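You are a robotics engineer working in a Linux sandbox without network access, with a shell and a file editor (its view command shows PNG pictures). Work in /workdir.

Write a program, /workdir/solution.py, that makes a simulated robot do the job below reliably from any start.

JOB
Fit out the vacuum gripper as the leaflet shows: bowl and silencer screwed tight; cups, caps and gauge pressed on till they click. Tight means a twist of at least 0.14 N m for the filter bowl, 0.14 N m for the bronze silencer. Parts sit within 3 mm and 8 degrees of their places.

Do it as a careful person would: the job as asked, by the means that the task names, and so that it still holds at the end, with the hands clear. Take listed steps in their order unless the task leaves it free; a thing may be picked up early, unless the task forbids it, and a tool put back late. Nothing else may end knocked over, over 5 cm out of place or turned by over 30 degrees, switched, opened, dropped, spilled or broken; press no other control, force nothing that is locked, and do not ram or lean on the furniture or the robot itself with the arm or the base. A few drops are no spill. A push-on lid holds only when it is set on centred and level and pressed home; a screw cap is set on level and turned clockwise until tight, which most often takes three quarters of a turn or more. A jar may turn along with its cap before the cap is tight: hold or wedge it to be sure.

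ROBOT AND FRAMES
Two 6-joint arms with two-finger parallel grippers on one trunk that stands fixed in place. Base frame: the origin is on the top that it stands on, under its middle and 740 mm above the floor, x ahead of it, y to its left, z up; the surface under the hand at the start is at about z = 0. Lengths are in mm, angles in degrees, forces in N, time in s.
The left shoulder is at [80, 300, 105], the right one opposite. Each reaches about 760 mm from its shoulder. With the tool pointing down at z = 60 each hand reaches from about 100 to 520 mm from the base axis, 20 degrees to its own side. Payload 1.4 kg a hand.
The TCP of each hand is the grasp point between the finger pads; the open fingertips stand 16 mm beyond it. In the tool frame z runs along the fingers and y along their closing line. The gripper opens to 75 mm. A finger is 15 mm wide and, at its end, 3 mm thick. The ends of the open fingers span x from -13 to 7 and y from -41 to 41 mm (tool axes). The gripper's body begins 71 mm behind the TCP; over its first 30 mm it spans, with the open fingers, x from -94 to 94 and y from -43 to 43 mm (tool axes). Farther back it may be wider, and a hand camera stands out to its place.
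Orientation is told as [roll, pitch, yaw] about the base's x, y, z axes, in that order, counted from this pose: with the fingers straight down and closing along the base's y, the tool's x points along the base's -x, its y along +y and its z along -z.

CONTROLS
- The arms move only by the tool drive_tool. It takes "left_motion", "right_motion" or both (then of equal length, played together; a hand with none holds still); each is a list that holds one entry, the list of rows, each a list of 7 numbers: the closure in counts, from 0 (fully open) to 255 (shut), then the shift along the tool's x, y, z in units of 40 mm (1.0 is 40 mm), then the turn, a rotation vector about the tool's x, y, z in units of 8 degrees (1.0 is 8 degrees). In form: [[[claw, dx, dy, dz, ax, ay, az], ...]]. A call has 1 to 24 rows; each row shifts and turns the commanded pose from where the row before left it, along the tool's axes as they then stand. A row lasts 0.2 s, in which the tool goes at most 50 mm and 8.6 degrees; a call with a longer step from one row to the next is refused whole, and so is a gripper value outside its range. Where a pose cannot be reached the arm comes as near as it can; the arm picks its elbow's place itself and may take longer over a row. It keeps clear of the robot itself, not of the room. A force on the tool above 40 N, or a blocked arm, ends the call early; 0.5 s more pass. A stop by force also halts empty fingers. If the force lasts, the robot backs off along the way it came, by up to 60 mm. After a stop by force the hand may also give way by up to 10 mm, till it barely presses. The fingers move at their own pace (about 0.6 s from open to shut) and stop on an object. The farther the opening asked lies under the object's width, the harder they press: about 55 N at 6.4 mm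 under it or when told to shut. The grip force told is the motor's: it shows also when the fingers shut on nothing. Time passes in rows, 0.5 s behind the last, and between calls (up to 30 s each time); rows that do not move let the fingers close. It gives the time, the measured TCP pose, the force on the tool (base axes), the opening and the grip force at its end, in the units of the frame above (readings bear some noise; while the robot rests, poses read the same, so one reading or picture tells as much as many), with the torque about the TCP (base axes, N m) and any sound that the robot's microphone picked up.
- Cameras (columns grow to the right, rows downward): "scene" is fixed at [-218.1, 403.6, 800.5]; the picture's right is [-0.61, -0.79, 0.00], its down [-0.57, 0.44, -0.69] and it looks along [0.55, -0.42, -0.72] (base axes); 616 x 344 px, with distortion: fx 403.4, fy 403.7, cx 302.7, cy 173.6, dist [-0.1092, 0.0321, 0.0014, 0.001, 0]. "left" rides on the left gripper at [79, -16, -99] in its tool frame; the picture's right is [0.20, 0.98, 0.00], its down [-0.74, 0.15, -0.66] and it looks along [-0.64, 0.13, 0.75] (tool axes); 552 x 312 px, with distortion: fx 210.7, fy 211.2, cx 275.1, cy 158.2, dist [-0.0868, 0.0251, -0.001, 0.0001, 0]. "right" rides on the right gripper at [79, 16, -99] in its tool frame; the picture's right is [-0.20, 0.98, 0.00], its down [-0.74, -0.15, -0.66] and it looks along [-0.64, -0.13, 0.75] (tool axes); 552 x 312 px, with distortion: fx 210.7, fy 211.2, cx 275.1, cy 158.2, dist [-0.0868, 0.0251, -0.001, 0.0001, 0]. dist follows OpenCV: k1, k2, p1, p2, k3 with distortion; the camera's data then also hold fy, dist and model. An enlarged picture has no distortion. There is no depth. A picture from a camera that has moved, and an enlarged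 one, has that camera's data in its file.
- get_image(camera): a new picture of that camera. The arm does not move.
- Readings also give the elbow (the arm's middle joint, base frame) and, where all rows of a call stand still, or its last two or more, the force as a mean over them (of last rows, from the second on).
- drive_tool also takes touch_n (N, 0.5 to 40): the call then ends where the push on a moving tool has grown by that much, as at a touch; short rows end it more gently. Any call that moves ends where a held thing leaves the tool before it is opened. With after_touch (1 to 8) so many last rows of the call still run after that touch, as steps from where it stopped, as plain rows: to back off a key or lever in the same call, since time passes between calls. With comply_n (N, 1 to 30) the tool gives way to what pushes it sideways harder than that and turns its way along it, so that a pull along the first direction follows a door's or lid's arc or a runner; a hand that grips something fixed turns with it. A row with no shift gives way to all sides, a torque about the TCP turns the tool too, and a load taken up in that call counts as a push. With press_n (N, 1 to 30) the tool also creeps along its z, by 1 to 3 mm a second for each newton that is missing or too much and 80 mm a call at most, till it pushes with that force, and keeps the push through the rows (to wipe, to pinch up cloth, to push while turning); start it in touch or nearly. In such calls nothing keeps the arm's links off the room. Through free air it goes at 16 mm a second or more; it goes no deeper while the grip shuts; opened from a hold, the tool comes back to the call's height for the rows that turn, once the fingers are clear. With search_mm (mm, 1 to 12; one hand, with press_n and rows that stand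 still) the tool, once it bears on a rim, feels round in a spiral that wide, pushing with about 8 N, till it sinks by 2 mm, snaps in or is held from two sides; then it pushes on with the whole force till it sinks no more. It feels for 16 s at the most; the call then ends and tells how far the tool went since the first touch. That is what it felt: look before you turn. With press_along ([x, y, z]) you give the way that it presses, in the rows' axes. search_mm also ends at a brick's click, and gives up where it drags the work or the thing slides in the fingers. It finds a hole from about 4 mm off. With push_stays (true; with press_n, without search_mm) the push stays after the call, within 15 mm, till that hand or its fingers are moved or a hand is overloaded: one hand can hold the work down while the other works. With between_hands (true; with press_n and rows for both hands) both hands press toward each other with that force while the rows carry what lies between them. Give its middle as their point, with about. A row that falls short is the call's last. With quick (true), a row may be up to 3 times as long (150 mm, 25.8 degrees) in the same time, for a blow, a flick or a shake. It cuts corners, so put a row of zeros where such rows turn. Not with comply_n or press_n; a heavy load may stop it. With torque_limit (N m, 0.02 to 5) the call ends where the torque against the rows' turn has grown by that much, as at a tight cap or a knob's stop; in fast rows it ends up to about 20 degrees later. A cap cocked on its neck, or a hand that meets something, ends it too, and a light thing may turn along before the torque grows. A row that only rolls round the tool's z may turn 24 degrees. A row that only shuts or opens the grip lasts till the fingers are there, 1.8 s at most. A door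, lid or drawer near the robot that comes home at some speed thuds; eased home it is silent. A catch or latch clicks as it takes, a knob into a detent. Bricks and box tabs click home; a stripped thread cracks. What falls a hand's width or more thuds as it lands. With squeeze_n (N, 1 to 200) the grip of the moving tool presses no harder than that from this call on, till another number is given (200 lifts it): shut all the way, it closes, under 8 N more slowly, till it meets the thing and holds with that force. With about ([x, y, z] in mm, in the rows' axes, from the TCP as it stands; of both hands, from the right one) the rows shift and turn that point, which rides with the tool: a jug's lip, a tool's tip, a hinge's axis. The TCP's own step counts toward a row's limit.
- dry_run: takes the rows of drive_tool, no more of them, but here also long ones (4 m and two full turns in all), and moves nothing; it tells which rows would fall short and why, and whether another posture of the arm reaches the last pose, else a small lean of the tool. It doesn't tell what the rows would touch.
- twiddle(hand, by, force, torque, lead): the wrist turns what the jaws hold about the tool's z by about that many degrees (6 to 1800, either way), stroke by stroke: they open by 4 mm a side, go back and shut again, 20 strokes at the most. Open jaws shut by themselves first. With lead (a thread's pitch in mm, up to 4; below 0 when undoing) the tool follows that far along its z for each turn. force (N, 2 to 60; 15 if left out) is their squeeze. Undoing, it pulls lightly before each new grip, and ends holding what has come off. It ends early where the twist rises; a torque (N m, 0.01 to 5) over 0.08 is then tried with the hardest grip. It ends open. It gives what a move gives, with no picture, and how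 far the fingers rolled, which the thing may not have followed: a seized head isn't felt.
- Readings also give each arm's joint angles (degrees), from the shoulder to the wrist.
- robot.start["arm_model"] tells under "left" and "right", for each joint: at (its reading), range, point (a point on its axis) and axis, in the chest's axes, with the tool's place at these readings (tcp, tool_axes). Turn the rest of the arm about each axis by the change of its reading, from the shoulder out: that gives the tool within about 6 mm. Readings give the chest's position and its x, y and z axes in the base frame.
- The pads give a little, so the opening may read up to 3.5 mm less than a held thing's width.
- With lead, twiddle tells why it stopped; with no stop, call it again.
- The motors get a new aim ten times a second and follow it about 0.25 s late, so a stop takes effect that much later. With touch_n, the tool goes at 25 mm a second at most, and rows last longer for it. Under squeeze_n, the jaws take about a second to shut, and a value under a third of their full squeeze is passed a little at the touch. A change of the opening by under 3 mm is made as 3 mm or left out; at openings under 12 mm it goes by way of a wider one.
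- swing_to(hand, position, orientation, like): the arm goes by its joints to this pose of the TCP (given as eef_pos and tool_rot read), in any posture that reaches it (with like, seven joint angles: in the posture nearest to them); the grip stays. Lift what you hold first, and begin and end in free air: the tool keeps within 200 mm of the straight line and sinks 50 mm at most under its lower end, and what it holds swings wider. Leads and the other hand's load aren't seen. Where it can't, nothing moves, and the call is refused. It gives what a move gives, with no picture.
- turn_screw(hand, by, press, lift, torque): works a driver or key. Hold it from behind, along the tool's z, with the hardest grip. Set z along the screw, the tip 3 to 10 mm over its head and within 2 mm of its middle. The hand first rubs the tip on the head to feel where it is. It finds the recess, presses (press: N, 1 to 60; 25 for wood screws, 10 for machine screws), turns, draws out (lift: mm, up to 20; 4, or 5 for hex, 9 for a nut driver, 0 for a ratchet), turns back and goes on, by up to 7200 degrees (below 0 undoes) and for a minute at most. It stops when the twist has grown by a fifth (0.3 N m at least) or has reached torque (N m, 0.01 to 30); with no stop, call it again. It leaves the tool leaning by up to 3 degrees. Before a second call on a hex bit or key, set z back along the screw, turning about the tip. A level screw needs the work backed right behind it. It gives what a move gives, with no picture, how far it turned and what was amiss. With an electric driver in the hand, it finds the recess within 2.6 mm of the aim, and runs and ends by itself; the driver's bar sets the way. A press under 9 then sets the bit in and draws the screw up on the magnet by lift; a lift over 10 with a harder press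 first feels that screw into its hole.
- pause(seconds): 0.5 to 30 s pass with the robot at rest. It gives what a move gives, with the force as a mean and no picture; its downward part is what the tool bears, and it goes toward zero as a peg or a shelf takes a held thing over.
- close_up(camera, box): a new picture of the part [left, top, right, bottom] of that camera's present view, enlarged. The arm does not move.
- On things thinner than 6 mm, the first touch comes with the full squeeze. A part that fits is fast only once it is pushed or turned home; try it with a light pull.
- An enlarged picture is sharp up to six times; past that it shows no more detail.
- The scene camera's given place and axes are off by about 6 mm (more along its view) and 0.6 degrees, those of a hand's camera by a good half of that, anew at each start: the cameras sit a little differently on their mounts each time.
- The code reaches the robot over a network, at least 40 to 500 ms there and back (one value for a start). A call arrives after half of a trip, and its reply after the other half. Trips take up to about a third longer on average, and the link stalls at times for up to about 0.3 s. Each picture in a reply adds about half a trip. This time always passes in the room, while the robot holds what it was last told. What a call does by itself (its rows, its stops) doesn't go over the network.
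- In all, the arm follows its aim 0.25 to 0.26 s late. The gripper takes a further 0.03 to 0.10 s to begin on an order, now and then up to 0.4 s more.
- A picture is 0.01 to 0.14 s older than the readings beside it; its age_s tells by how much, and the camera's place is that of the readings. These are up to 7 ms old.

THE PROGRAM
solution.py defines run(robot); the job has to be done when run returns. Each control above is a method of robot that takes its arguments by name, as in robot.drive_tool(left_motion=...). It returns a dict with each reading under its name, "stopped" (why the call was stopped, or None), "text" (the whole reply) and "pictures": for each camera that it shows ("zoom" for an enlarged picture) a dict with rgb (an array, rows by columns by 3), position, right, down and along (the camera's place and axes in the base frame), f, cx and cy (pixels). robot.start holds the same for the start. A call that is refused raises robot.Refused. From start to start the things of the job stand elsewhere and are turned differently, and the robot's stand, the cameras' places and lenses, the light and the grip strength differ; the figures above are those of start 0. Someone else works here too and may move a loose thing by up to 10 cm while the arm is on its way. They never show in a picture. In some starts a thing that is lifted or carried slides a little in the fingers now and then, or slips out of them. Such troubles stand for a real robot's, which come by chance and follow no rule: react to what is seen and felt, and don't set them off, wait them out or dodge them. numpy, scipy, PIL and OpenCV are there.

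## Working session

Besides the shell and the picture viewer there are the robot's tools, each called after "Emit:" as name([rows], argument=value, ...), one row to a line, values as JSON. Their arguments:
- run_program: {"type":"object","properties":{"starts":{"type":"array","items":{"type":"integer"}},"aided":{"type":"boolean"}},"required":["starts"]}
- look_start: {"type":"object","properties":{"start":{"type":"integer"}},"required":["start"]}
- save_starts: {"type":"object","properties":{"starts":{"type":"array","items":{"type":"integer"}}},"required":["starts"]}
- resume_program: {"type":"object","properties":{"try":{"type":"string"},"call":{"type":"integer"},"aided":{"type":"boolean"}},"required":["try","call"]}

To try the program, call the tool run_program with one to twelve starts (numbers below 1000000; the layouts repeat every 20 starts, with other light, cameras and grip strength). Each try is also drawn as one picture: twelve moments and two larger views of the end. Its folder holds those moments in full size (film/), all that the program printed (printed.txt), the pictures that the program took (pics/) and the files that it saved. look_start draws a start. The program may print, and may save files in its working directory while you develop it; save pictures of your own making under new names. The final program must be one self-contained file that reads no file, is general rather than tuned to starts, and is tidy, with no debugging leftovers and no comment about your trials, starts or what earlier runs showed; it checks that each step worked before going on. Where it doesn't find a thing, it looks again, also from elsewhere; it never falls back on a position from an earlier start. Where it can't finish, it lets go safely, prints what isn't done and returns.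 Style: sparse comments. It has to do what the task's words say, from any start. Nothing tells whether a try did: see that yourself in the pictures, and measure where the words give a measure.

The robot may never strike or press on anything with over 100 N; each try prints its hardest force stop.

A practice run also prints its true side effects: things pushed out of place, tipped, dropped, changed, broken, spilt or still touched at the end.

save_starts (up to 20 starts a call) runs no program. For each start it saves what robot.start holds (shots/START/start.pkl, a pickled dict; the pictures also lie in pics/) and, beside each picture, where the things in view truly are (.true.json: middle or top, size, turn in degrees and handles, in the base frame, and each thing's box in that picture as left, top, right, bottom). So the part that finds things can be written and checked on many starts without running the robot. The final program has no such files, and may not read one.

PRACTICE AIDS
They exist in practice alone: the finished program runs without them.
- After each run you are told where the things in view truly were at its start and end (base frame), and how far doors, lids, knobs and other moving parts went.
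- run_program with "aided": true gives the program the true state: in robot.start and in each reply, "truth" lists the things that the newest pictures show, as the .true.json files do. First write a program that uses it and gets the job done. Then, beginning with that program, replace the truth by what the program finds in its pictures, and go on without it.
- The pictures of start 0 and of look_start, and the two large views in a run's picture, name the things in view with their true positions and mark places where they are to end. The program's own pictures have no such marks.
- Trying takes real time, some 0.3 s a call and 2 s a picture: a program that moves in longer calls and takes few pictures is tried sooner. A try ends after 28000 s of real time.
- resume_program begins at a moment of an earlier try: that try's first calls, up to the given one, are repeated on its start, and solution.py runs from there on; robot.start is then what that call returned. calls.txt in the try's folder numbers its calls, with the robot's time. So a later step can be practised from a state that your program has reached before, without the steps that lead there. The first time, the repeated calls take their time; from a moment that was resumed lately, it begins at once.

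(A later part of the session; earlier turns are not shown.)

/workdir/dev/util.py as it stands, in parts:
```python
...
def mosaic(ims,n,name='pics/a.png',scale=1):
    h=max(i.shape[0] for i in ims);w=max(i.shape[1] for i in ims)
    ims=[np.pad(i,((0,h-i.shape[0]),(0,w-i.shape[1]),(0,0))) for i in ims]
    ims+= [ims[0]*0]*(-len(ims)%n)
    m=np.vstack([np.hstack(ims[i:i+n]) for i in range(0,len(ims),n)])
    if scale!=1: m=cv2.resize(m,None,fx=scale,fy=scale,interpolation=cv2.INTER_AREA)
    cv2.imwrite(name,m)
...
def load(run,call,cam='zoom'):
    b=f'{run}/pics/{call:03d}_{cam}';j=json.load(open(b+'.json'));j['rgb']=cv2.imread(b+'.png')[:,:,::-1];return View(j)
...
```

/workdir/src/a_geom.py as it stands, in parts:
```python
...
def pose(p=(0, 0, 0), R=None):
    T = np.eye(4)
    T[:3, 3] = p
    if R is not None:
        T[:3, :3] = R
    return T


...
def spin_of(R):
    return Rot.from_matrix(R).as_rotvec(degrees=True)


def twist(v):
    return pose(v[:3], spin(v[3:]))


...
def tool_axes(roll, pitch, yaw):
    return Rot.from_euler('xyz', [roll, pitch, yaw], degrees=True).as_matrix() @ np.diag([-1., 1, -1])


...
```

Emit:
run_program(starts=[21], aided=true)

```text
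start 21: the program ran to its end; ended at 127 s after 114 calls; force stops 0; side effects: none; picture: runs/009_start21/film.png
truly, at the start (base frame, mm): spacer sleeve middle [233.0, 211.0, 13.0], turned 140.0 degrees; spacer sleeve middle [182.0, 367.0, 13.0], turned -157.0 degrees; spacer sleeve middle [437.0, 208.0, 13.0], turned 122.0 degrees; spacer sleeve middle [283.0, 347.0, 13.0], turned 105.0 degrees; filter element middle [460.0, -208.0, 13.0], turned -16.0 degrees; ejector cartridge middle [156.0, -20.0, 22.0], turned 21.0 degrees; suction cup middle [114.0, 137.0, 18.0], turned -69.0 degrees; suction cup middle [231.0, 125.0, 18.0], turned -64.0 degrees; suction cup middle [154.0, 48.0, 18.0], turned -55.0 degrees; suction cup middle [420.0, 398.0, 18.0], turned 128.0 degrees; blanking cap middle [216.0, -213.0, 9.0], turned 96.0 degrees; blanking cap middle [399.0, -114.0, 9.0], turned -21.0 degrees; filter bowl middle [348.0, -344.0, 22.0], turned -116.0 degrees; bronze silencer middle [235.0, -59.0, 16.0], turned 123.0 degrees; vacuum gauge middle [389.0, -232.0, 38.0], turned -81.0 degrees; parts stand middle [385.0, -207.0, 17.0], turned -81.0 degrees
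truly, at the end (base frame, mm): spacer sleeve middle [233.0, 211.0, 13.0], turned 140.0 degrees; spacer sleeve middle [182.0, 367.0, 13.0], turned -157.0 degrees; spacer sleeve middle [437.0, 208.0, 13.0], turned 122.0 degrees; spacer sleeve middle [283.0, 347.0, 13.0], turned 105.0 degrees; filter element middle [460.0, -208.0, 13.0], turned -16.0 degrees; ejector cartridge middle [156.0, -20.0, 22.0], turned 21.0 degrees; suction cup middle [114.0, 137.0, 18.0], turned -69.0 degrees; suction cup middle [231.0, 125.0, 18.0], turned -64.0 degrees; suction cup middle [154.0, 48.0, 18.0], turned -55.0 degrees; suction cup middle [420.0, 398.0, 18.0], turned 128.0 degrees; blanking cap middle [306.0, 50.0, 60.0], turned 29.0 degrees; blanking cap middle [364.0, 50.0, 59.0], turned -57.0 degrees; filter bowl middle [348.0, -344.0, 22.0], turned -116.0 degrees; bronze silencer middle [235.0, -59.0, 16.0], turned 123.0 degrees; vacuum gauge middle [389.0, -232.0, 38.0], turned -81.0 degrees; gripper leaflet middle [598.0, -67.0, 133.0], turned -87.0 degrees
 foot [0.4 0.4 9.3] lean [-0.1 -0.2] F [1.5 1.1 2.4] tq [-3.  5.  3.] w 14.6 t 69.1
     foot [-0.3  0.7  7. ] lean [-0.1 -0.2] F [3.7 4.7 1.7] tq [-1.  9.  3.] w 14.6 t 70.0
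     foot [0.2 0.5 5.4] lean [-0.1 -0.2] F [ 0.2 -0.3  0.5] tq [-3. -2. -2.] w 14.6 t 70.8
     foot [0.6 0.2 5.3] lean [-0.1 -0.2] F [2.8 3.2 5.9] tq [-5.  0. -2.] w 14.6 t 71.7
     foot [0.4 0.5 5.2] lean [-0.3 -0.6] F [1.4 2.2 6.4] tq [-10.  -1.  -1.] w 14.6 t 72.5
      [63] held 0.97 35 [0.4 0.2 0.  0.1 0.1 0. ]
      [64] manifold 0.80 604 [ 0.8 -0.3 -0.3  0.   0.  -0.1]
    seen foot [0.2 0.3 5.5] lean [-0.2 -0.7] F [1.4 2.2 6.4] tq [-10.  -1.  -1.] w 14.6 t 72.5
     foot [0.4 0.2 5.7] lean [-0.2 -0.7] F [0.1 0.4 1.7] tq [-1. -1. -3.] w 14.6 t 74.5
    open foot [-0.7 -0.8  4.6] lean [ 0.  -0.5] F [0.1 0.  0.4] tq [-5.  0. -3.] w 25.6 t 75.6
      [68] manifold 0.80 582 [ 0.3 -0.4  0.1 -0.   0.1 -0.1]
      [69] fitted 0.89 79 [0.1 0.2 2.9 0.1 0.3 0. ]
   result [0.1 0.2 5.6 0.1 0.3 0. ]
cap pick cost 7.0
      [72] loose 0.78 74 [ 2.4  8.6 -0.8 -0.1 -0.   0. ]
      [78] loose 0.73 55 [-0.6  1.  -0.8  0.2 -0.1 -0. ]
   grip 14.6 35.9 [-0.  -0.2 -0.3 -0.  -0.  -0. ]
      [85] held 0.90 37 [-0.6  0.4 -0.1 -0.2  0.5  0. ]
   held 14.6 [-0.6  0.4 -0.1 -0.2  0.5  0. ]
  place cost 48.2
      [88] manifold 0.86 551 [-1.1  0.8 -0.6 -0.2 -0.   0.1]
   aim [-0.6 -0.4 15.6] 0.7
      [93] manifold 0.82 520 [-0.9  0.4 -0.4 -0.1 -0.   0.1]
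   aim [-0.9  0.5 -2.4] 0.5
      [98] manifold 0.84 526 [-0.9  0.2 -0.9 -0.1  0.1  0.1]
   aim [-0.1  1.2  4.1] 0.6
      [103] manifold 0.82 519 [ 1.  -0.8 -0.5 -0.1 -0.  -0.2]
   aim [-0.   0.7 -0.3] 0.1
saved cap2 at call 107 t 117.0
      [108] drive_tool: the right tool went since the first touch: [-0.1, -0.7, -1.1] | heard: snap | stopped in row 2 (right hand): it sank and bears again, or is held from two sides; the commanded pose is now the measured one
     foot [-1.2  0.5  4.4] lean [-0.8 -2.3] F [-0.7 -1.1 -0.2] tq [-9.  9. -1.] w 14.6 t 122.9
      [109] held 0.95 39 [ 0.2  0.2  0.2 -0.2 -0.5 -0. ]
      [110] manifold 0.76 484 [-0.2 -0.4 -0.7 -0.1  0.  -0.1]
    seen foot [0.  0.2 4.9] lean [-1.1 -1.9] F [-0.7 -1.1 -0.2] tq [-9.  9. -1.] w 14.6 t 122.9
    open foot [0.4 0.  4.9] lean [-0.9 -1.8] F [-2.4 -1.7 -1.3] tq [ 0. -3. -3.] w 25.6 t 124.9
      [113] manifold 0.79 559 [ 0.1 -0.3 -0.3 -0.1  0.   0. ]
      [114] fitted 0.85 81 [ 0.1  0.3  2.2  0.3 -0.1  0. ]
   result [ 0.1  0.3  4.9  0.3 -0.1 -0. ]
saved caps at call 114 t 126.2
```

```bash
cd /workdir && sed -n '10,62p' runs/009_start21/printed.txt | cut -c1-220; cat > dev/m.py <<'EOF'
import sys,glob,cv2,numpy as np
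exec(open('/workdir/dev/util.py').read())
run=glob.glob(f'/workdir/runs/{sys.argv[1]}*')[0];n=int(sys.argv[2]);sc=float(sys.argv[3]);fs=[]
for a in sys.argv[4:]:
    fs+=sorted(glob.glob(f'{run}/n{int(a):04d}_*.jpg') or glob.glob(f'{run}/pics/{int(a):03d}_*.png')) if a.isdigit() else sorted(glob.glob(f'{run}/{a}'))
mosaic([cv2.resize(cv2.imread(f),(828,472)) for f in fs],n,'/workdir/pics/a.png',sc)
EOF
ls runs/009_start21/*.jpg | xargs -n1 basename | tr '\n' ' '; python3 dev/m.py 009 3 .7 72 78 85 103 109 110 113 114 69
```

```text
      [33] loose 0.95 84 [0.1 0.1 0.2 0.2 0.3 0. ]
   grip 14.6 36.6 [ 0.9  0.2  0.9  0.2 -0.2 -0.1]
      [40] held 0.97 35 [-0.3 -0.  -0.2 -0.9  0.2  0. ]
   held 14.6 [-0.3 -0.  -0.2 -0.9  0.2  0. ]
  place cost 8.9
      [43] manifold 0.83 687 [-1.2  2.1  0.4 -0.1  0.4  0.2]
   aim [ 2.8 -2.8 17.1] 1.5
      [48] manifold 0.81 593 [-0.8  0.7  0.3  0.1  0.3  0.1]
   aim [-1.2 -0.6 -1.4] 0.5
      [53] manifold 0.81 618 [ 0.4 -0.1 -0.   0.1  0.2 -0. ]
   aim [-0.4  0.4  1.3] 0.1
saved cap1 at call 53 t 64.1
     foot [ 0.7  0.8 19.2] lean [-0.2 -0.3] F [0.5 0.5 1.2] tq [-4. -1. -3.] w 14.6 t 65.7
     foot [ 0.9  0.3 15.9] lean [-0.2 -0.3] F [1.2 2.2 1.3] tq [1. 5. 1.] w 14.6 t 66.6
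     foot [ 0.9  0.8 14.4] lean [-0.2 -0.3] F [0.  0.6 1.6] tq [ 1. -2. -3.] w 14.6 t 67.4
     foot [ 0.7  0.7 13.9] lean [-0.2 -0.3] F [1.4 2.  2.2] tq [ 0. -5. -3.] w 14.6 t 68.2
     foot [0.4 0.4 9.3] lean [-0.1 -0.2] F [1.5 1.1 2.4] tq [-3.  5.  3.] w 14.6 t 69.1
     foot [-0.3  0.7  7. ] lean [-0.1 -0.2] F [3.7 4.7 1.7] tq [-1.  9.  3.] w 14.6 t 70.0
     foot [0.2 0.5 5.4] lean [-0.1 -0.2] F [ 0.2 -0.3  0.5] tq [-3. -2. -2.] w 14.6 t 70.8
     foot [0.6 0.2 5.3] lean [-0.1 -0.2] F [2.8 3.2 5.9] tq [-5.  0. -2.] w 14.6 t 71.7
     foot [0.4 0.5 5.2] lean [-0.3 -0.6] F [1.4 2.2 6.4] tq [-10.  -1.  -1.] w 14.6 t 72.5
      [63] held 0.97 35 [0.4 0.2 0.  0.1 0.1 0. ]
      [64] manifold 0.80 604 [ 0.8 -0.3 -0.3  0.   0.  -0.1]
    seen foot [0.2 0.3 5.5] lean [-0.2 -0.7] F [1.4 2.2 6.4] tq [-10.  -1.  -1.] w 14.6 t 72.5
     foot [0.4 0.2 5.7] lean [-0.2 -0.7] F [0.1 0.4 1.7] tq [-1. -1. -3.] w 14.6 t 74.5
    open foot [-0.7 -0.8  4.6] lean [ 0.  -0.5] F [0.1 0.  0.4] tq [-5.  0. -3.] w 25.6 t 75.6
      [68] manifold 0.80 582 [ 0.3 -0.4  0.1 -0.   0.1 -0.1]
      [69] fitted 0.89 79 [0.1 0.2 2.9 0.1 0.3 0. ]
   result [0.1 0.2 5.6 0.1 0.3 0. ]
cap pick cost 7.0
      [72] loose 0.78 74 [ 2.4  8.6 -0.8 -0.1 -0.   0. ]
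      [78] loose 0.73 55 [-0.6  1.  -0.8  0.2 -0.1 -0. ]
   grip 14.6 35.9 [-0.  -0.2 -0.3 -0.  -0.  -0. ]
      [85] held 0.90 37 [-0.6  0.4 -0.1 -0.2  0.5  0. ]
   held 14.6 [-0.6  0.4 -0.1 -0.2  0.5  0. ]
  place cost 48.2
      [88] manifold 0.86 551 [-1.1  0.8 -0.6 -0.2 -0.   0.1]
   aim [-0.6 -0.4 15.6] 0.7
      [93] manifold 0.82 520 [-0.9  0.4 -0.4 -0.1 -0.   0.1]
   aim [-0.9  0.5 -2.4] 0.5
      [98] manifold 0.84 526 [-0.9  0.2 -0.9 -0.1  0.1  0.1]
   aim [-0.1  1.2  4.1] 0.6
      [103] manifold 0.82 519 [ 1.  -0.8 -0.5 -0.1 -0.  -0.2]
   aim [-0.   0.7 -0.3] 0.1
saved cap2 at call 107 t 117.0
      [108] drive_tool: the right tool went since the first touch: [-0.1, -0.7, -1.1] | heard: snap | stopped in row 2 (right hand): it sank and bears again, or is held from two sides; the commanded pose is now the measu
     foot [-1.2  0.5  4.4] lean [-0.8 -2.3] F [-0.7 -1.1 -0.2] tq [-9.  9. -1.] w 14.6 t 122.9
      [109] held 0.95 39 [ 0.2  0.2  0.2 -0.2 -0.5 -0. ]
      [110] manifold 0.76 484 [-0.2 -0.4 -0.7 -0.1  0.  -0.1]
    seen foot [0.  0.2 4.9] lean [-1.1 -1.9] F [-0.7 -1.1 -0.2] tq [-9.  9. -1.] w 14.6 t 122.9
    open foot [0.4 0.  4.9] lean [-0.9 -1.8] F [-2.4 -1.7 -1.3] tq [ 0. -3. -3.] w 25.6 t 124.9
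      [113] manifold 0.79 559 [ 0.1 -0.3 -0.3 -0.1  0.   0. ]
      [114] fitted 0.85 81 [ 0.1  0.3  2.2  0.3 -0.1  0. ]
n0006_manifold.jpg n0009_manifold.jpg n0012_manifold.jpg n0018_manifold.jpg n0021_manifold.jpg n0024_manifold.jpg n0027_loose.jpg n0033_loose.jpg n0040_held.jpg n0043_manifold.jpg n0048_manifold.jpg n0053_manifold.jpg n0063_held.jpg n0064_manifold.jpg n0068_manifold.jpg n0069_fitted.jpg n0072_loose.jpg n0078_loose.jpg n0085_held.jpg n0088_manifold.jpg n0093_manifold.jpg n0098_manifold.jpg n0103_manifold.jpg n0109_held.jpg n0110_manifold.jpg n0113_manifold.jpg n0114_fitted.jpg 
```

View /workdir/pics/a.png

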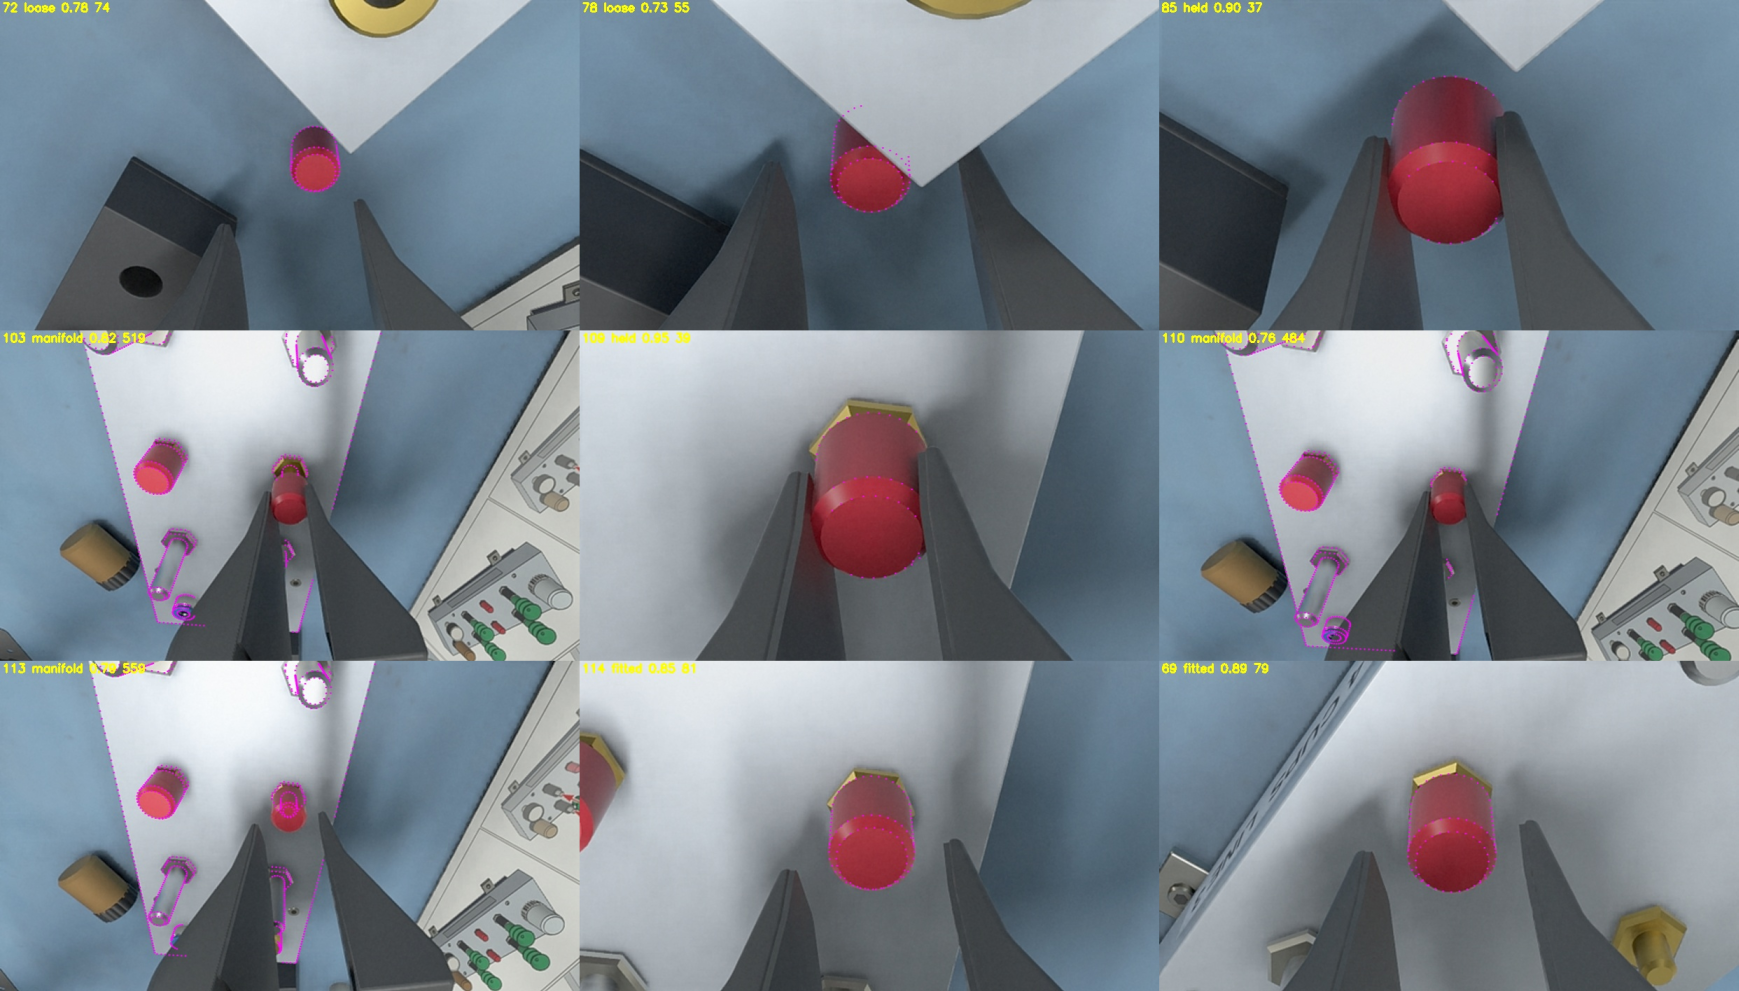

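```bash
cd /workdir && cat > dev/l.py <<'EOF'
import sys,glob,pickle
exec(open('/workdir/src/a_geom.py').read())
np.set_printoptions(suppress=True,linewidth=200,precision=1,sign=' ',floatmode='fixed')
run=glob.glob(f'/workdir/runs/{sys.argv[1]}*')[0];log=[l for l in pickle.load(open(run+'/log.pkl','rb')) if l[0]!='note'];a,b=map(int,sys.argv[2:4]);off=int(sys.argv[4]) if len(sys.argv)>4 else 0
last={}
for i,(n,k,r) in enumerate(log,1+off):
    if 'left_eef_pos' not in r: continue
    now={h:pose(r[h+'_eef_pos'],tool_axes(*r[h+'_tool_rot'])) for h in('left','right')}
    for h in now:
        if h+'_motion' in k and a<=i<=b and h in last:
            T=last[h].copy()
            for row in k[h+'_motion'][0]: T=T@twist(np.array(row[1:])*[40,40,40,8,8,8])
            print(i,h[0],len(k[h+'_motion'][0]),'cmd',T[:3,3]-last[h][:3,3],spin_of(T[:3,:3]@last[h][:3,:3].T),'got',now[h][:3,3]-last[h][:3,3],spin_of(now[h][:3,:3]@last[h][:3,:3].T),'F',np.array(r[h+'_wrist_force']),r['time_s'])
    last=now
EOF
python3 dev/l.py 009 25 108
```

```text
26 r 10 cmd [ -39.3 -234.5  -65.0] [-1.6 11.3 30.9] got [ -37.4 -232.4  -64.9] [-1.9 11.2 30.9] F [ 1.4  1.8  1.2] 38.6
28 r 2 cmd [ 0.2  1.3 -9.9] [ 0.2  0.1 -0.0] got [ 0.0  0.0 -8.9] [ 0.2 -0.5  0.0] F [ 3.3  1.5  1.0] 40.1
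29 r 1 cmd [ 0.2  1.3 -1.0] [ 0.0  0.6 -0.0] got [-1.8  0.7 -2.9] [ 0.1  1.1  0.1] F [-1.0  0.6  0.8] 41.0
30 r 1 cmd [ 2.0  0.6  1.9] [-0.0 -0.5 -0.1] got [ 1.5  0.9  0.3] [ 0.0 -0.1 -0.3] F [-0.9 -1.1  0.5] 41.8
31 r 1 cmd [ 0.5 -0.3  1.6] [-0.1 -0.4  0.2] got [ 1.2  0.2  1.0] [-0.1 -0.3  0.1] F [-0.2  1.4 -1.0] 42.7
32 r 4 cmd [ -0.9  -0.5 -18.6] [-0.0 -0.1  0.1] got [  0.5   0.3 -15.3] [ 0.3 -0.5 -0.2] F [ 1.4 -0.7  0.0] 44.1
34 r 1 cmd [-1.2 -0.7 -3.1] [-0.3  0.4  0.3] got [-2.0 -0.5 -2.9] [-0.2  0.4  0.5] F [-1.5 -1.1 -0.5] 45.4
35 r 1 cmd [ 0.8 -0.2 -0.2] [-0.1 -0.0 -0.2] got [-0.4 -0.7 -1.3] [-0.3  0.4 -0.1] F [-0.8  1.1 -0.3] 46.2
36 r 1 cmd [ 1.2  0.5  1.1] [ 0.2 -0.4 -0.1] got [ 0.3  0.2  0.1] [ 0.0 -0.2  0.0] F [ 0.9 -0.8 -0.3] 47.1
37 r 1 cmd [ 0.9  0.3  1.0] [ 0.2 -0.2 -0.1] got [ 0.1  0.1  0.2] [ 0.0  0.0  0.0] F [ 0.1 -0.8  0.0] 48.0
38 r 1 cmd [-0.0 -0.0  0.0] [ 0.0  0.0 -0.0] got [ 1.5  0.1  0.8] [ 0.0 -0.2 -0.2] F [-0.4 -0.5  0.0] 49.6
39 r 4 cmd [  0.2   0.1  30.2] [ 0.0 -0.0  0.0] got [-0.2  1.0 28.9] [ 0.0 -0.0 -0.1] F [-1.8 -2.3 -2.9] 51.1
42 r 14 cmd [  89.6  262.1   42.3] [  0.1  -3.0 -68.4] got [  91.4  260.8   50.8] [  1.5  -3.3 -68.3] F [ 1.4  0.6  1.9] 55.5
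44 r 3 cmd [ -2.4   3.1 -16.9] [-0.9  1.2 -0.0] got [ -2.5   2.7 -18.1] [-1.4  1.3  0.1] F [-1.0 -0.1 -0.3] 57.5
45 r 1 cmd [ 0.1  0.4  1.2] [ 0.5 -0.1 -0.1] got [-0.6  1.0 -2.1] [ 0.3  0.2  0.0] F [-0.9 -1.9  0.1] 58.4
46 r 1 cmd [ 0.7 -0.6  3.3] [ 0.2 -0.3 -0.1] got [-0.1 -1.2  1.1] [-0.0 -0.0 -0.2] F [ 1.1  0.1 -0.3] 59.2
47 r 1 cmd [ 0.8  0.6  2.2] [ 0.2 -0.3  0.1] got [-0.4 -0.1  1.2] [-0.1  0.1 -0.0] F [-0.6 -0.7 -1.0] 60.1
49 r 1 cmd [ 1.1  0.5  1.4] [ 0.3 -0.3 -0.0] got [ 0.7  1.3  1.2] [ 0.4 -0.3  0.1] F [ 1.1  0.9 -0.3] 61.6
50 r 1 cmd [ 0.4 -0.8  0.2] [-0.0  0.0 -0.1] got [ 0.4 -0.5  1.2] [ 0.2 -0.1 -0.1] F [ 2.4  1.5  0.1] 62.4
51 r 1 cmd [-0.0 -0.3 -1.0] [-0.2  0.1 -0.0] got [-0.5  0.5  0.2] [ 0.0  0.0  0.1] F [ 5.5  5.7  2.2] 63.3
52 r 1 cmd [ 0.5 -0.8 -1.2] [-0.2  0.1 -0.1] got [ 1.0 -1.0 -0.2] [-0.1  0.1 -0.2] F [ 0.8  1.3  0.2] 64.1
54 r 1 cmd [ 0.0  0.0 -2.5] [ 0.0 -0.0 -0.0] got [ 1.0  0.4 -0.1] [ 0.2 -0.1  0.0] F [ 0.5  0.5  1.2] 65.7
55 r 1 cmd [ 0.0  0.0 -2.5] [ 0.0 -0.0 -0.0] got [ 0.2 -0.5 -3.3] [ 0.0  0.0  0.0] F [ 1.2  2.2  1.3] 66.6
56 r 1 cmd [ 0.0  0.0 -2.5] [ 0.0 -0.0 -0.0] got [ 0.0  0.5 -1.5] [ 0.0  0.0  0.0] F [ 0.0  0.6  1.6] 67.4
57 r 1 cmd [ 0.0  0.0 -2.5] [ 0.0 -0.0 -0.0] got [-0.2 -0.1 -0.5] [ 0.0  0.0  0.0] F [ 1.4  2.0  2.2] 68.2
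58 r 1 cmd [ 0.0  0.0 -2.5] [ 0.0 -0.0 -0.0] got [-0.3 -0.2 -4.6] [-0.1  0.1  0.1] F [ 1.5  1.1  2.4] 69.1
59 r 1 cmd [ 0.0  0.0 -2.5] [ 0.0 -0.0 -0.0] got [-0.6  0.2 -2.3] [ 0.0 -0.0  0.2] F [ 3.7  4.7  1.7] 70.0
60 r 1 cmd [ 0.0  0.0 -2.5] [ 0.0 -0.0 -0.0] got [ 0.4 -0.1 -1.6] [ 0.0  0.0 -0.1] F [ 0.2 -0.3  0.5] 70.8
61 r 1 cmd [ 0.0  0.0 -2.5] [ 0.0 -0.0 -0.0] got [ 0.5 -0.3 -0.1] [ 0.1  0.1 -0.0] F [ 2.8  3.2  5.9] 71.7
62 r 1 cmd [ 0.0  0.0 -2.5] [ 0.0 -0.0 -0.0] got [-0.3  0.1 -0.1] [ 0.3 -0.2  0.0] F [ 1.4  2.2  6.4] 72.5
65 r 1 cmd [-0.0 -0.0  2.5] [ 0.0 -0.0 -0.0] got [ 0.2 -0.1  0.2] [ 0.0  0.0  0.0] F [ 0.1  0.4  1.7] 74.5
66 r 1 cmd [ 0.0  0.0  0.0] [-0.0  0.0 -0.0] got [-1.0 -1.0 -1.1] [-0.2  0.3 -0.0] F [ 0.1  0.0  0.4] 75.6
67 r 3 cmd [-0.1 -0.1 19.0] [-0.0  0.0 -0.0] got [  0.6   1.0  14.9] [ 0.0  0.0  0.0] F [-2.0 -2.8 -0.6] 76.8
71 r 13 cmd [  89.3 -171.8  -35.0] [-0.4  1.4  8.0] got [  90.5 -171.1  -29.2] [-0.6  0.9  7.6] F [ 3.2  1.9  1.8] 82.1
73 r 4 cmd [  1.5   7.7 -16.6] [ 0.2  0.5  0.5] got [  2.0   5.1 -17.6] [ 0.1  0.4  0.6] F [ 1.3  0.5  1.2] 84.0
74 r 1 cmd [-0.5  2.6  1.0] [ 0.1  0.1 -0.1] got [-1.6  1.5 -1.5] [-0.1  0.4  0.0] F [-1.5 -1.9  0.7] 84.8
75 r 1 cmd [ 1.1  1.1  2.5] [ 0.2 -0.3 -0.2] got [ 2.6  1.3  1.3] [ 0.1 -0.2 -0.4] F [ 6.8  3.3  1.4] 85.7
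76 r 1 cmd [-1.5 -0.2  1.2] [ 0.1 -0.1  0.3] got [-1.9  1.4 -0.4] [-0.1  0.2  0.4] F [ 1.7  0.9  0.3] 86.5
77 r 3 cmd [  0.4  -1.6 -17.5] [ 0.2 -0.3 -0.2] got [  0.3  -1.0 -14.7] [ 0.3 -0.6 -0.2] F [ 1.1 -0.1  0.0] 87.8
79 r 1 cmd [-0.5  0.4 -3.6] [-0.1  0.4  0.1] got [-0.8 -0.1 -4.3] [-0.1  0.5  0.0] F [-1.5 -0.4 -0.3] 89.0
80 r 1 cmd [ 0.4  0.5  0.7] [-0.1 -0.1  0.1] got [-0.4  1.2  0.3] [-0.1 -0.2  0.2] F [ 4.7  0.9  0.8] 89.9
81 r 1 cmd [ 0.8 -0.7  0.4] [ 0.0  0.1 -0.1] got [ 0.5 -1.1 -0.3] [ 0.1  0.1 -0.1] F [-0.7  0.1 -0.5] 90.8
82 r 1 cmd [ 0.3  0.4  0.7] [-0.0 -0.0 -0.0] got [ 0.3  0.6  1.0] [ 0.0  0.0  0.0] F [-2.2 -1.1 -1.8] 91.6
83 r 1 cmd [-0.0  0.0  0.0] [ 0.0 -0.0 -0.0] got [ 0.2 -0.1  0.0] [ 0.1 -0.1 -0.0] F [ 1.0 -0.6  0.9] 93.3
84 r 4 cmd [-0.0 -0.0 30.1] [ 0.0 -0.0 -0.0] got [ 0.0 -1.1 26.1] [-0.3  0.5 -0.1] F [-2.1 -0.7 -1.4] 94.7
87 r 13 cmd [-33.9 163.3  48.0] [ -0.7  -2.4 -38.1] got [-35.6 163.6  54.0] [ -0.2  -2.6 -38.1] F [ 4.4  3.8  1.4] 99.5
89 r 3 cmd [  0.7   0.7 -15.5] [-0.6  0.3  0.0] got [  2.7   1.4 -13.6] [-0.1 -0.0 -0.0] F [ 1.0  0.0  1.0] 101.4
90 r 1 cmd [-2.0 -0.7 -1.9] [-0.5  0.3  0.0] got [-1.7 -0.9 -4.4] [-1.0  0.6 -0.0] F [-7.3 -6.6 -3.2] 102.3
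91 r 1 cmd [-0.3  0.2  2.5] [ 0.5 -0.3  0.0] got [ 0.7  0.5 -1.0] [ 0.1 -0.1 -0.1] F [ 3.3  2.3  0.7] 103.1
92 r 1 cmd [-1.0 -0.3  3.5] [ 0.3 -0.2  0.1] got [-1.7  0.2  1.2] [-0.1  0.1 -0.0] F [ 1.8  0.7 -0.4] 104.0
94 r 1 cmd [ 0.8 -0.6  2.4] [ 0.5 -0.2 -0.0] got [ 0.5 -0.3  2.6] [ 0.6 -0.1  0.0] F [-0.1  0.9 -0.3] 105.5
95 r 1 cmd [ 0.3 -0.3 -0.2] [-0.1 -0.1 -0.0] got [-0.8 -0.4  1.4] [ 0.2 -0.2  0.3] F [ 6.1  6.2  2.6] 106.5
96 r 1 cmd [ 1.1  0.1 -1.6] [-0.3  0.1 -0.3] got [ 0.3 -0.8 -0.4] [-0.2  0.1 -0.4] F [-1.1 -1.2 -1.4] 107.3
97 r 1 cmd [ 0.8  0.9 -1.2] [-0.1 -0.0  0.1] got [ 0.5  1.9  2.2] [ 0.1 -0.5  0.2] F [-6.4 -6.1 -2.6] 108.2
99 r 1 cmd [ 0.3 -1.1 -4.0] [-0.2  0.6 -0.0] got [ 0.2 -1.3 -5.0] [-0.3  0.5 -0.0] F [-7.4 -6.6 -3.0] 110.0
100 r 1 cmd [ 0.1  0.2  1.0] [ 0.1  0.0  0.0] got [ 0.2 -0.1  1.7] [ 0.1  0.0  0.0] F [ 0.9  1.4  0.8] 110.9
101 r 1 cmd [-0.1  0.3 -0.7] [-0.0  0.0  0.0] got [ 0.7 -0.7  0.0] [-0.0 -0.0 -0.1] F [-2.1 -1.5 -0.3] 111.8
102 r 1 cmd [-0.8  1.0 -0.7] [-0.0  0.0  0.1] got [ 0.8  0.6 -0.8] [-0.0  0.0 -0.1] F [ 3.7  3.8  1.3] 112.8
104 r 1 cmd [ 0.0 -0.7  0.3] [ 0.0 -0.1  0.0] got [-0.8  0.4  0.1] [ 0.0 -0.0  0.1] F [-0.3 -1.8 -1.1] 114.4
105 r 1 cmd [ 0.8 -1.1  0.2] [ 0.0 -0.1 -0.1] got [ 0.9 -0.2 -0.8] [ 0.0 -0.1  0.0] F [ 1.3  2.0  1.6] 115.3
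106 r 1 cmd [-0.1 -0.9  1.0] [-0.0  0.0 -0.1] got [ 0.1 -0.3  0.0] [-0.0  0.0 -0.1] F [ 1.2  0.6 -0.2] 116.1
107 r 1 cmd [-0.2 -0.6  1.0] [-0.0  0.0 -0.0] got [ 0.2 -0.1  0.0] [ 0.0  0.0  0.0] F [ 4.0  5.4  0.8] 117.0
108 r 2 cmd [ 0.0  0.0  0.0] [-0.0 -0.0  0.0] got [ -1.8  -0.8 -12.9] [ 2.3 -0.7  0.4] F [-0.7 -1.1 -0.2] 122.9
```

```bash
cd /workdir && cat > dev/l2.py <<'EOF'
import sys,glob,pickle
exec(open('/workdir/src/a_geom.py').read())
np.set_printoptions(suppress=True,linewidth=200,precision=1,sign=' ',floatmode='fixed')
run=glob.glob(f'/workdir/runs/{sys.argv[1]}*')[0];log=[l for l in pickle.load(open(run+'/log.pkl','rb')) if l[0]!='note'];a,b=map(int,sys.argv[2:4])
C={}
for i,(n,k,r) in enumerate(log,1):
    if 'left_eef_pos' not in r: continue
    now={h:pose(r[h+'_eef_pos'],tool_axes(*r[h+'_tool_rot'])) for h in('left','right')}
    for h in now:
        if h not in C: C[h]=now[h].copy();continue
        if h+'_motion' in k:
            T0=C[h]
            for row in k[h+'_motion'][0]: C[h]=C[h]@twist(np.array(row[1:])*[40,40,40,8,8,8])
            if a<=i<=b: print(i,h[0],'step',C[h][:3,3]-T0[:3,3],'read-cmd',now[h][:3,3]-C[h][:3,3],spin_of(now[h][:3,:3]@C[h][:3,:3].T),'F',np.array(r[h+'_wrist_force']))
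EOF
python3 dev/l2.py 009 14 107 | awk 'NR<50'
```

```text
14 l step [   5.1  452.8  100.9] read-cmd [ 2.1  0.5 -0.6] [-0.1  0.1  0.2] F [ 2.3  2.8  1.6]
16 r step [  -5.9  460.8 -103.1] read-cmd [ 1.0  0.2  1.9] [ 0.2 -0.4 -0.2] F [-3.1 -3.6 -2.8]
20 r step [ 78.9 -41.0  -0.1] read-cmd [ 0.9 -1.3  2.4] [ 0.4 -0.4 -0.2] F [-0.8  0.3 -1.2]
23 r step [-87.3 102.0  -1.1] read-cmd [-0.8 -1.9  1.9] [ 0.1 -0.2 -0.1] F [-1.4 -2.4 -1.3]
26 r step [ -39.2 -234.6  -64.5] read-cmd [ 1.0  0.3  1.4] [-0.1 -0.3 -0.1] F [ 1.4  1.8  1.2]
28 r step [ 0.1  1.4 -9.9] read-cmd [ 0.9 -1.0  2.5] [-0.1 -0.9 -0.0] F [ 3.3  1.5  1.0]
29 r step [ 0.1  1.3 -1.0] read-cmd [-1.0 -1.7  0.6] [-0.1 -0.5  0.1] F [-1.0  0.6  0.8]
30 r step [ 2.0  0.6  1.9] read-cmd [-1.5 -1.4 -1.0] [-0.0 -0.1 -0.1] F [-0.9 -1.1  0.5]
31 r step [ 0.5 -0.3  1.6] read-cmd [-0.8 -0.9 -1.5] [ 0.0  0.0 -0.2] F [-0.2  1.4 -1.0]
32 r step [ -0.9  -0.5 -18.6] read-cmd [ 0.6 -0.1  1.7] [ 0.3 -0.4 -0.5] F [ 1.4 -0.7  0.0]
34 r step [-1.2 -0.8 -3.0] read-cmd [-0.2  0.1  1.8] [ 0.4 -0.4 -0.3] F [-1.5 -1.1 -0.5]
35 r step [ 0.8 -0.2 -0.2] read-cmd [-1.4 -0.3  0.7] [ 0.2  0.0 -0.2] F [-0.8  1.1 -0.3]
36 r step [ 1.2  0.5  1.1] read-cmd [-2.3 -0.6 -0.3] [ 0.1  0.2 -0.0] F [ 0.9 -0.8 -0.3]
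37 r step [ 0.9  0.3  1.0] read-cmd [-3.1 -0.8 -1.2] [-0.1  0.4  0.1] F [ 0.1 -0.8  0.0]
38 r step [-0.0 -0.0 -0.0] read-cmd [-1.6 -0.7 -0.4] [-0.1  0.2 -0.1] F [-0.4 -0.5  0.0]
39 r step [  0.1   0.1  30.2] read-cmd [-1.9  0.3 -1.7] [-0.1  0.2 -0.2] F [-1.8 -2.3 -2.9]
42 r step [  88.4  262.4   43.0] read-cmd [ 1.1 -1.3  6.1] [ 0.8 -0.7 -0.1] F [ 1.4  0.6  1.9]
44 r step [ -2.6   2.9 -16.9] read-cmd [ 1.2 -1.5  4.9] [ 0.3 -0.6  0.0] F [-1.0 -0.1 -0.3]
45 r step [ 0.1  0.4  1.2] read-cmd [ 0.6 -1.0  1.5] [ 0.1 -0.3  0.1] F [-0.9 -1.9  0.1]
46 r step [ 0.7 -0.6  3.3] read-cmd [-0.2 -1.6 -0.7] [-0.1 -0.1 -0.1] F [ 1.1  0.1 -0.3]
47 r step [ 0.8  0.6  2.2] read-cmd [-1.4 -2.3 -1.7] [-0.4  0.2 -0.2] F [-0.6 -0.7 -1.0]
49 r step [ 1.1  0.5  1.4] read-cmd [-1.8 -1.5 -1.9] [-0.4  0.2 -0.1] F [ 1.1  0.9 -0.3]
50 r step [ 0.4 -0.8  0.2] read-cmd [-1.7 -1.2 -0.9] [-0.2  0.1 -0.1] F [ 2.4  1.5  0.1]
51 r step [-0.0 -0.3 -1.0] read-cmd [-2.2 -0.4  0.4] [ 0.0 -0.1  0.1] F [ 5.5  5.7  2.2]
52 r step [ 0.5 -0.8 -1.2] read-cmd [-1.7 -0.6  1.4] [ 0.1 -0.2 -0.0] F [ 0.8  1.3  0.2]
54 r step [ 0.0  0.0 -2.5] read-cmd [-0.7 -0.2  3.8] [ 0.3 -0.3 -0.0] F [ 0.5  0.5  1.2]
55 r step [-0.0 -0.0 -2.5] read-cmd [-0.5 -0.7  3.0] [ 0.3 -0.3 -0.0] F [ 1.2  2.2  1.3]
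56 r step [-0.0 -0.0 -2.5] read-cmd [-0.4 -0.2  4.0] [ 0.3 -0.3 -0.0] F [ 0.0  0.6  1.6]
57 r step [-0.0 -0.0 -2.5] read-cmd [-0.6 -0.2  6.0] [ 0.3 -0.3 -0.0] F [ 1.4  2.0  2.2]
58 r step [-0.0 -0.0 -2.5] read-cmd [-0.9 -0.4  3.9] [ 0.2 -0.2  0.1] F [ 1.5  1.1  2.4]
59 r step [-0.0 -0.0 -2.5] read-cmd [-1.5 -0.2  4.1] [ 0.2 -0.2  0.3] F [ 3.7  4.7  1.7]
60 r step [-0.0 -0.0 -2.5] read-cmd [-1.1 -0.3  5.0] [ 0.2 -0.2  0.2] F [ 0.2 -0.3  0.5]
61 r step [-0.0 -0.0 -2.5] read-cmd [-0.6 -0.6  7.4] [ 0.3 -0.1  0.2] F [ 2.8  3.2  5.9]
62 r step [ 0.0 -0.0 -2.5] read-cmd [-0.9 -0.5  9.8] [ 0.6 -0.4  0.2] F [ 1.4  2.2  6.4]
65 r step [ 0.0  0.0  2.5] read-cmd [-0.7 -0.7  7.5] [ 0.6 -0.4  0.2] F [ 0.1  0.4  1.7]
66 r step [ 0.0  0.0  0.0] read-cmd [-1.7 -1.7  6.4] [ 0.4 -0.1  0.2] F [ 0.1  0.0  0.4]
67 r step [-0.0  0.1 19.0] read-cmd [-1.1 -0.7  2.3] [ 0.4 -0.1  0.2] F [-2.0 -2.8 -0.6]
71 r step [  88.8 -172.4  -33.9] read-cmd [ 0.6  0.5  7.0] [ 0.2 -0.7 -0.3] F [ 3.2  1.9  1.8]
73 r step [  1.3   7.7 -16.7] read-cmd [ 1.4 -2.1  6.1] [ 0.2 -0.8 -0.1] F [ 1.3  0.5  1.2]
74 r step [-0.5  2.6  1.0] read-cmd [ 0.2 -3.2  3.6] [-0.0 -0.5  0.0] F [-1.5 -1.9  0.7]
75 r step [ 1.1  1.1  2.5] read-cmd [ 1.7 -3.0  2.4] [-0.1 -0.4 -0.2] F [ 6.8  3.3  1.4]
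76 r step [-1.5 -0.2  1.2] read-cmd [ 1.3 -1.5  0.8] [-0.2 -0.2 -0.1] F [ 1.7  0.9  0.3]
77 r step [  0.4  -1.5 -17.5] read-cmd [ 1.2 -1.0  3.6] [-0.1 -0.6 -0.1] F [ 1.1 -0.1  0.0]
79 r step [-0.5  0.4 -3.6] read-cmd [ 0.9 -1.5  2.9] [-0.0 -0.4 -0.2] F [-1.5 -0.4 -0.3]
80 r step [ 0.4  0.5  0.7] read-cmd [ 0.2 -0.9  2.5] [-0.0 -0.5 -0.0] F [ 4.7  0.9  0.8]
81 r step [ 0.8 -0.7  0.4] read-cmd [-0.1 -1.3  1.8] [ 0.0 -0.5  0.0] F [-0.7  0.1 -0.5]
82 r step [ 0.3  0.4  0.7] read-cmd [-0.0 -1.1  2.1] [ 0.1 -0.4  0.1] F [-2.2 -1.1 -1.8]
83 r step [-0.0  0.0  0.0] read-cmd [ 0.2 -1.2  2.1] [ 0.2 -0.5  0.1] F [ 1.0 -0.6  0.9]
84 r step [  0.2   0.1  30.1] read-cmd [-0.1 -2.4 -1.9] [-0.1  0.1 -0.0] F [-2.1 -0.7 -1.4]
```

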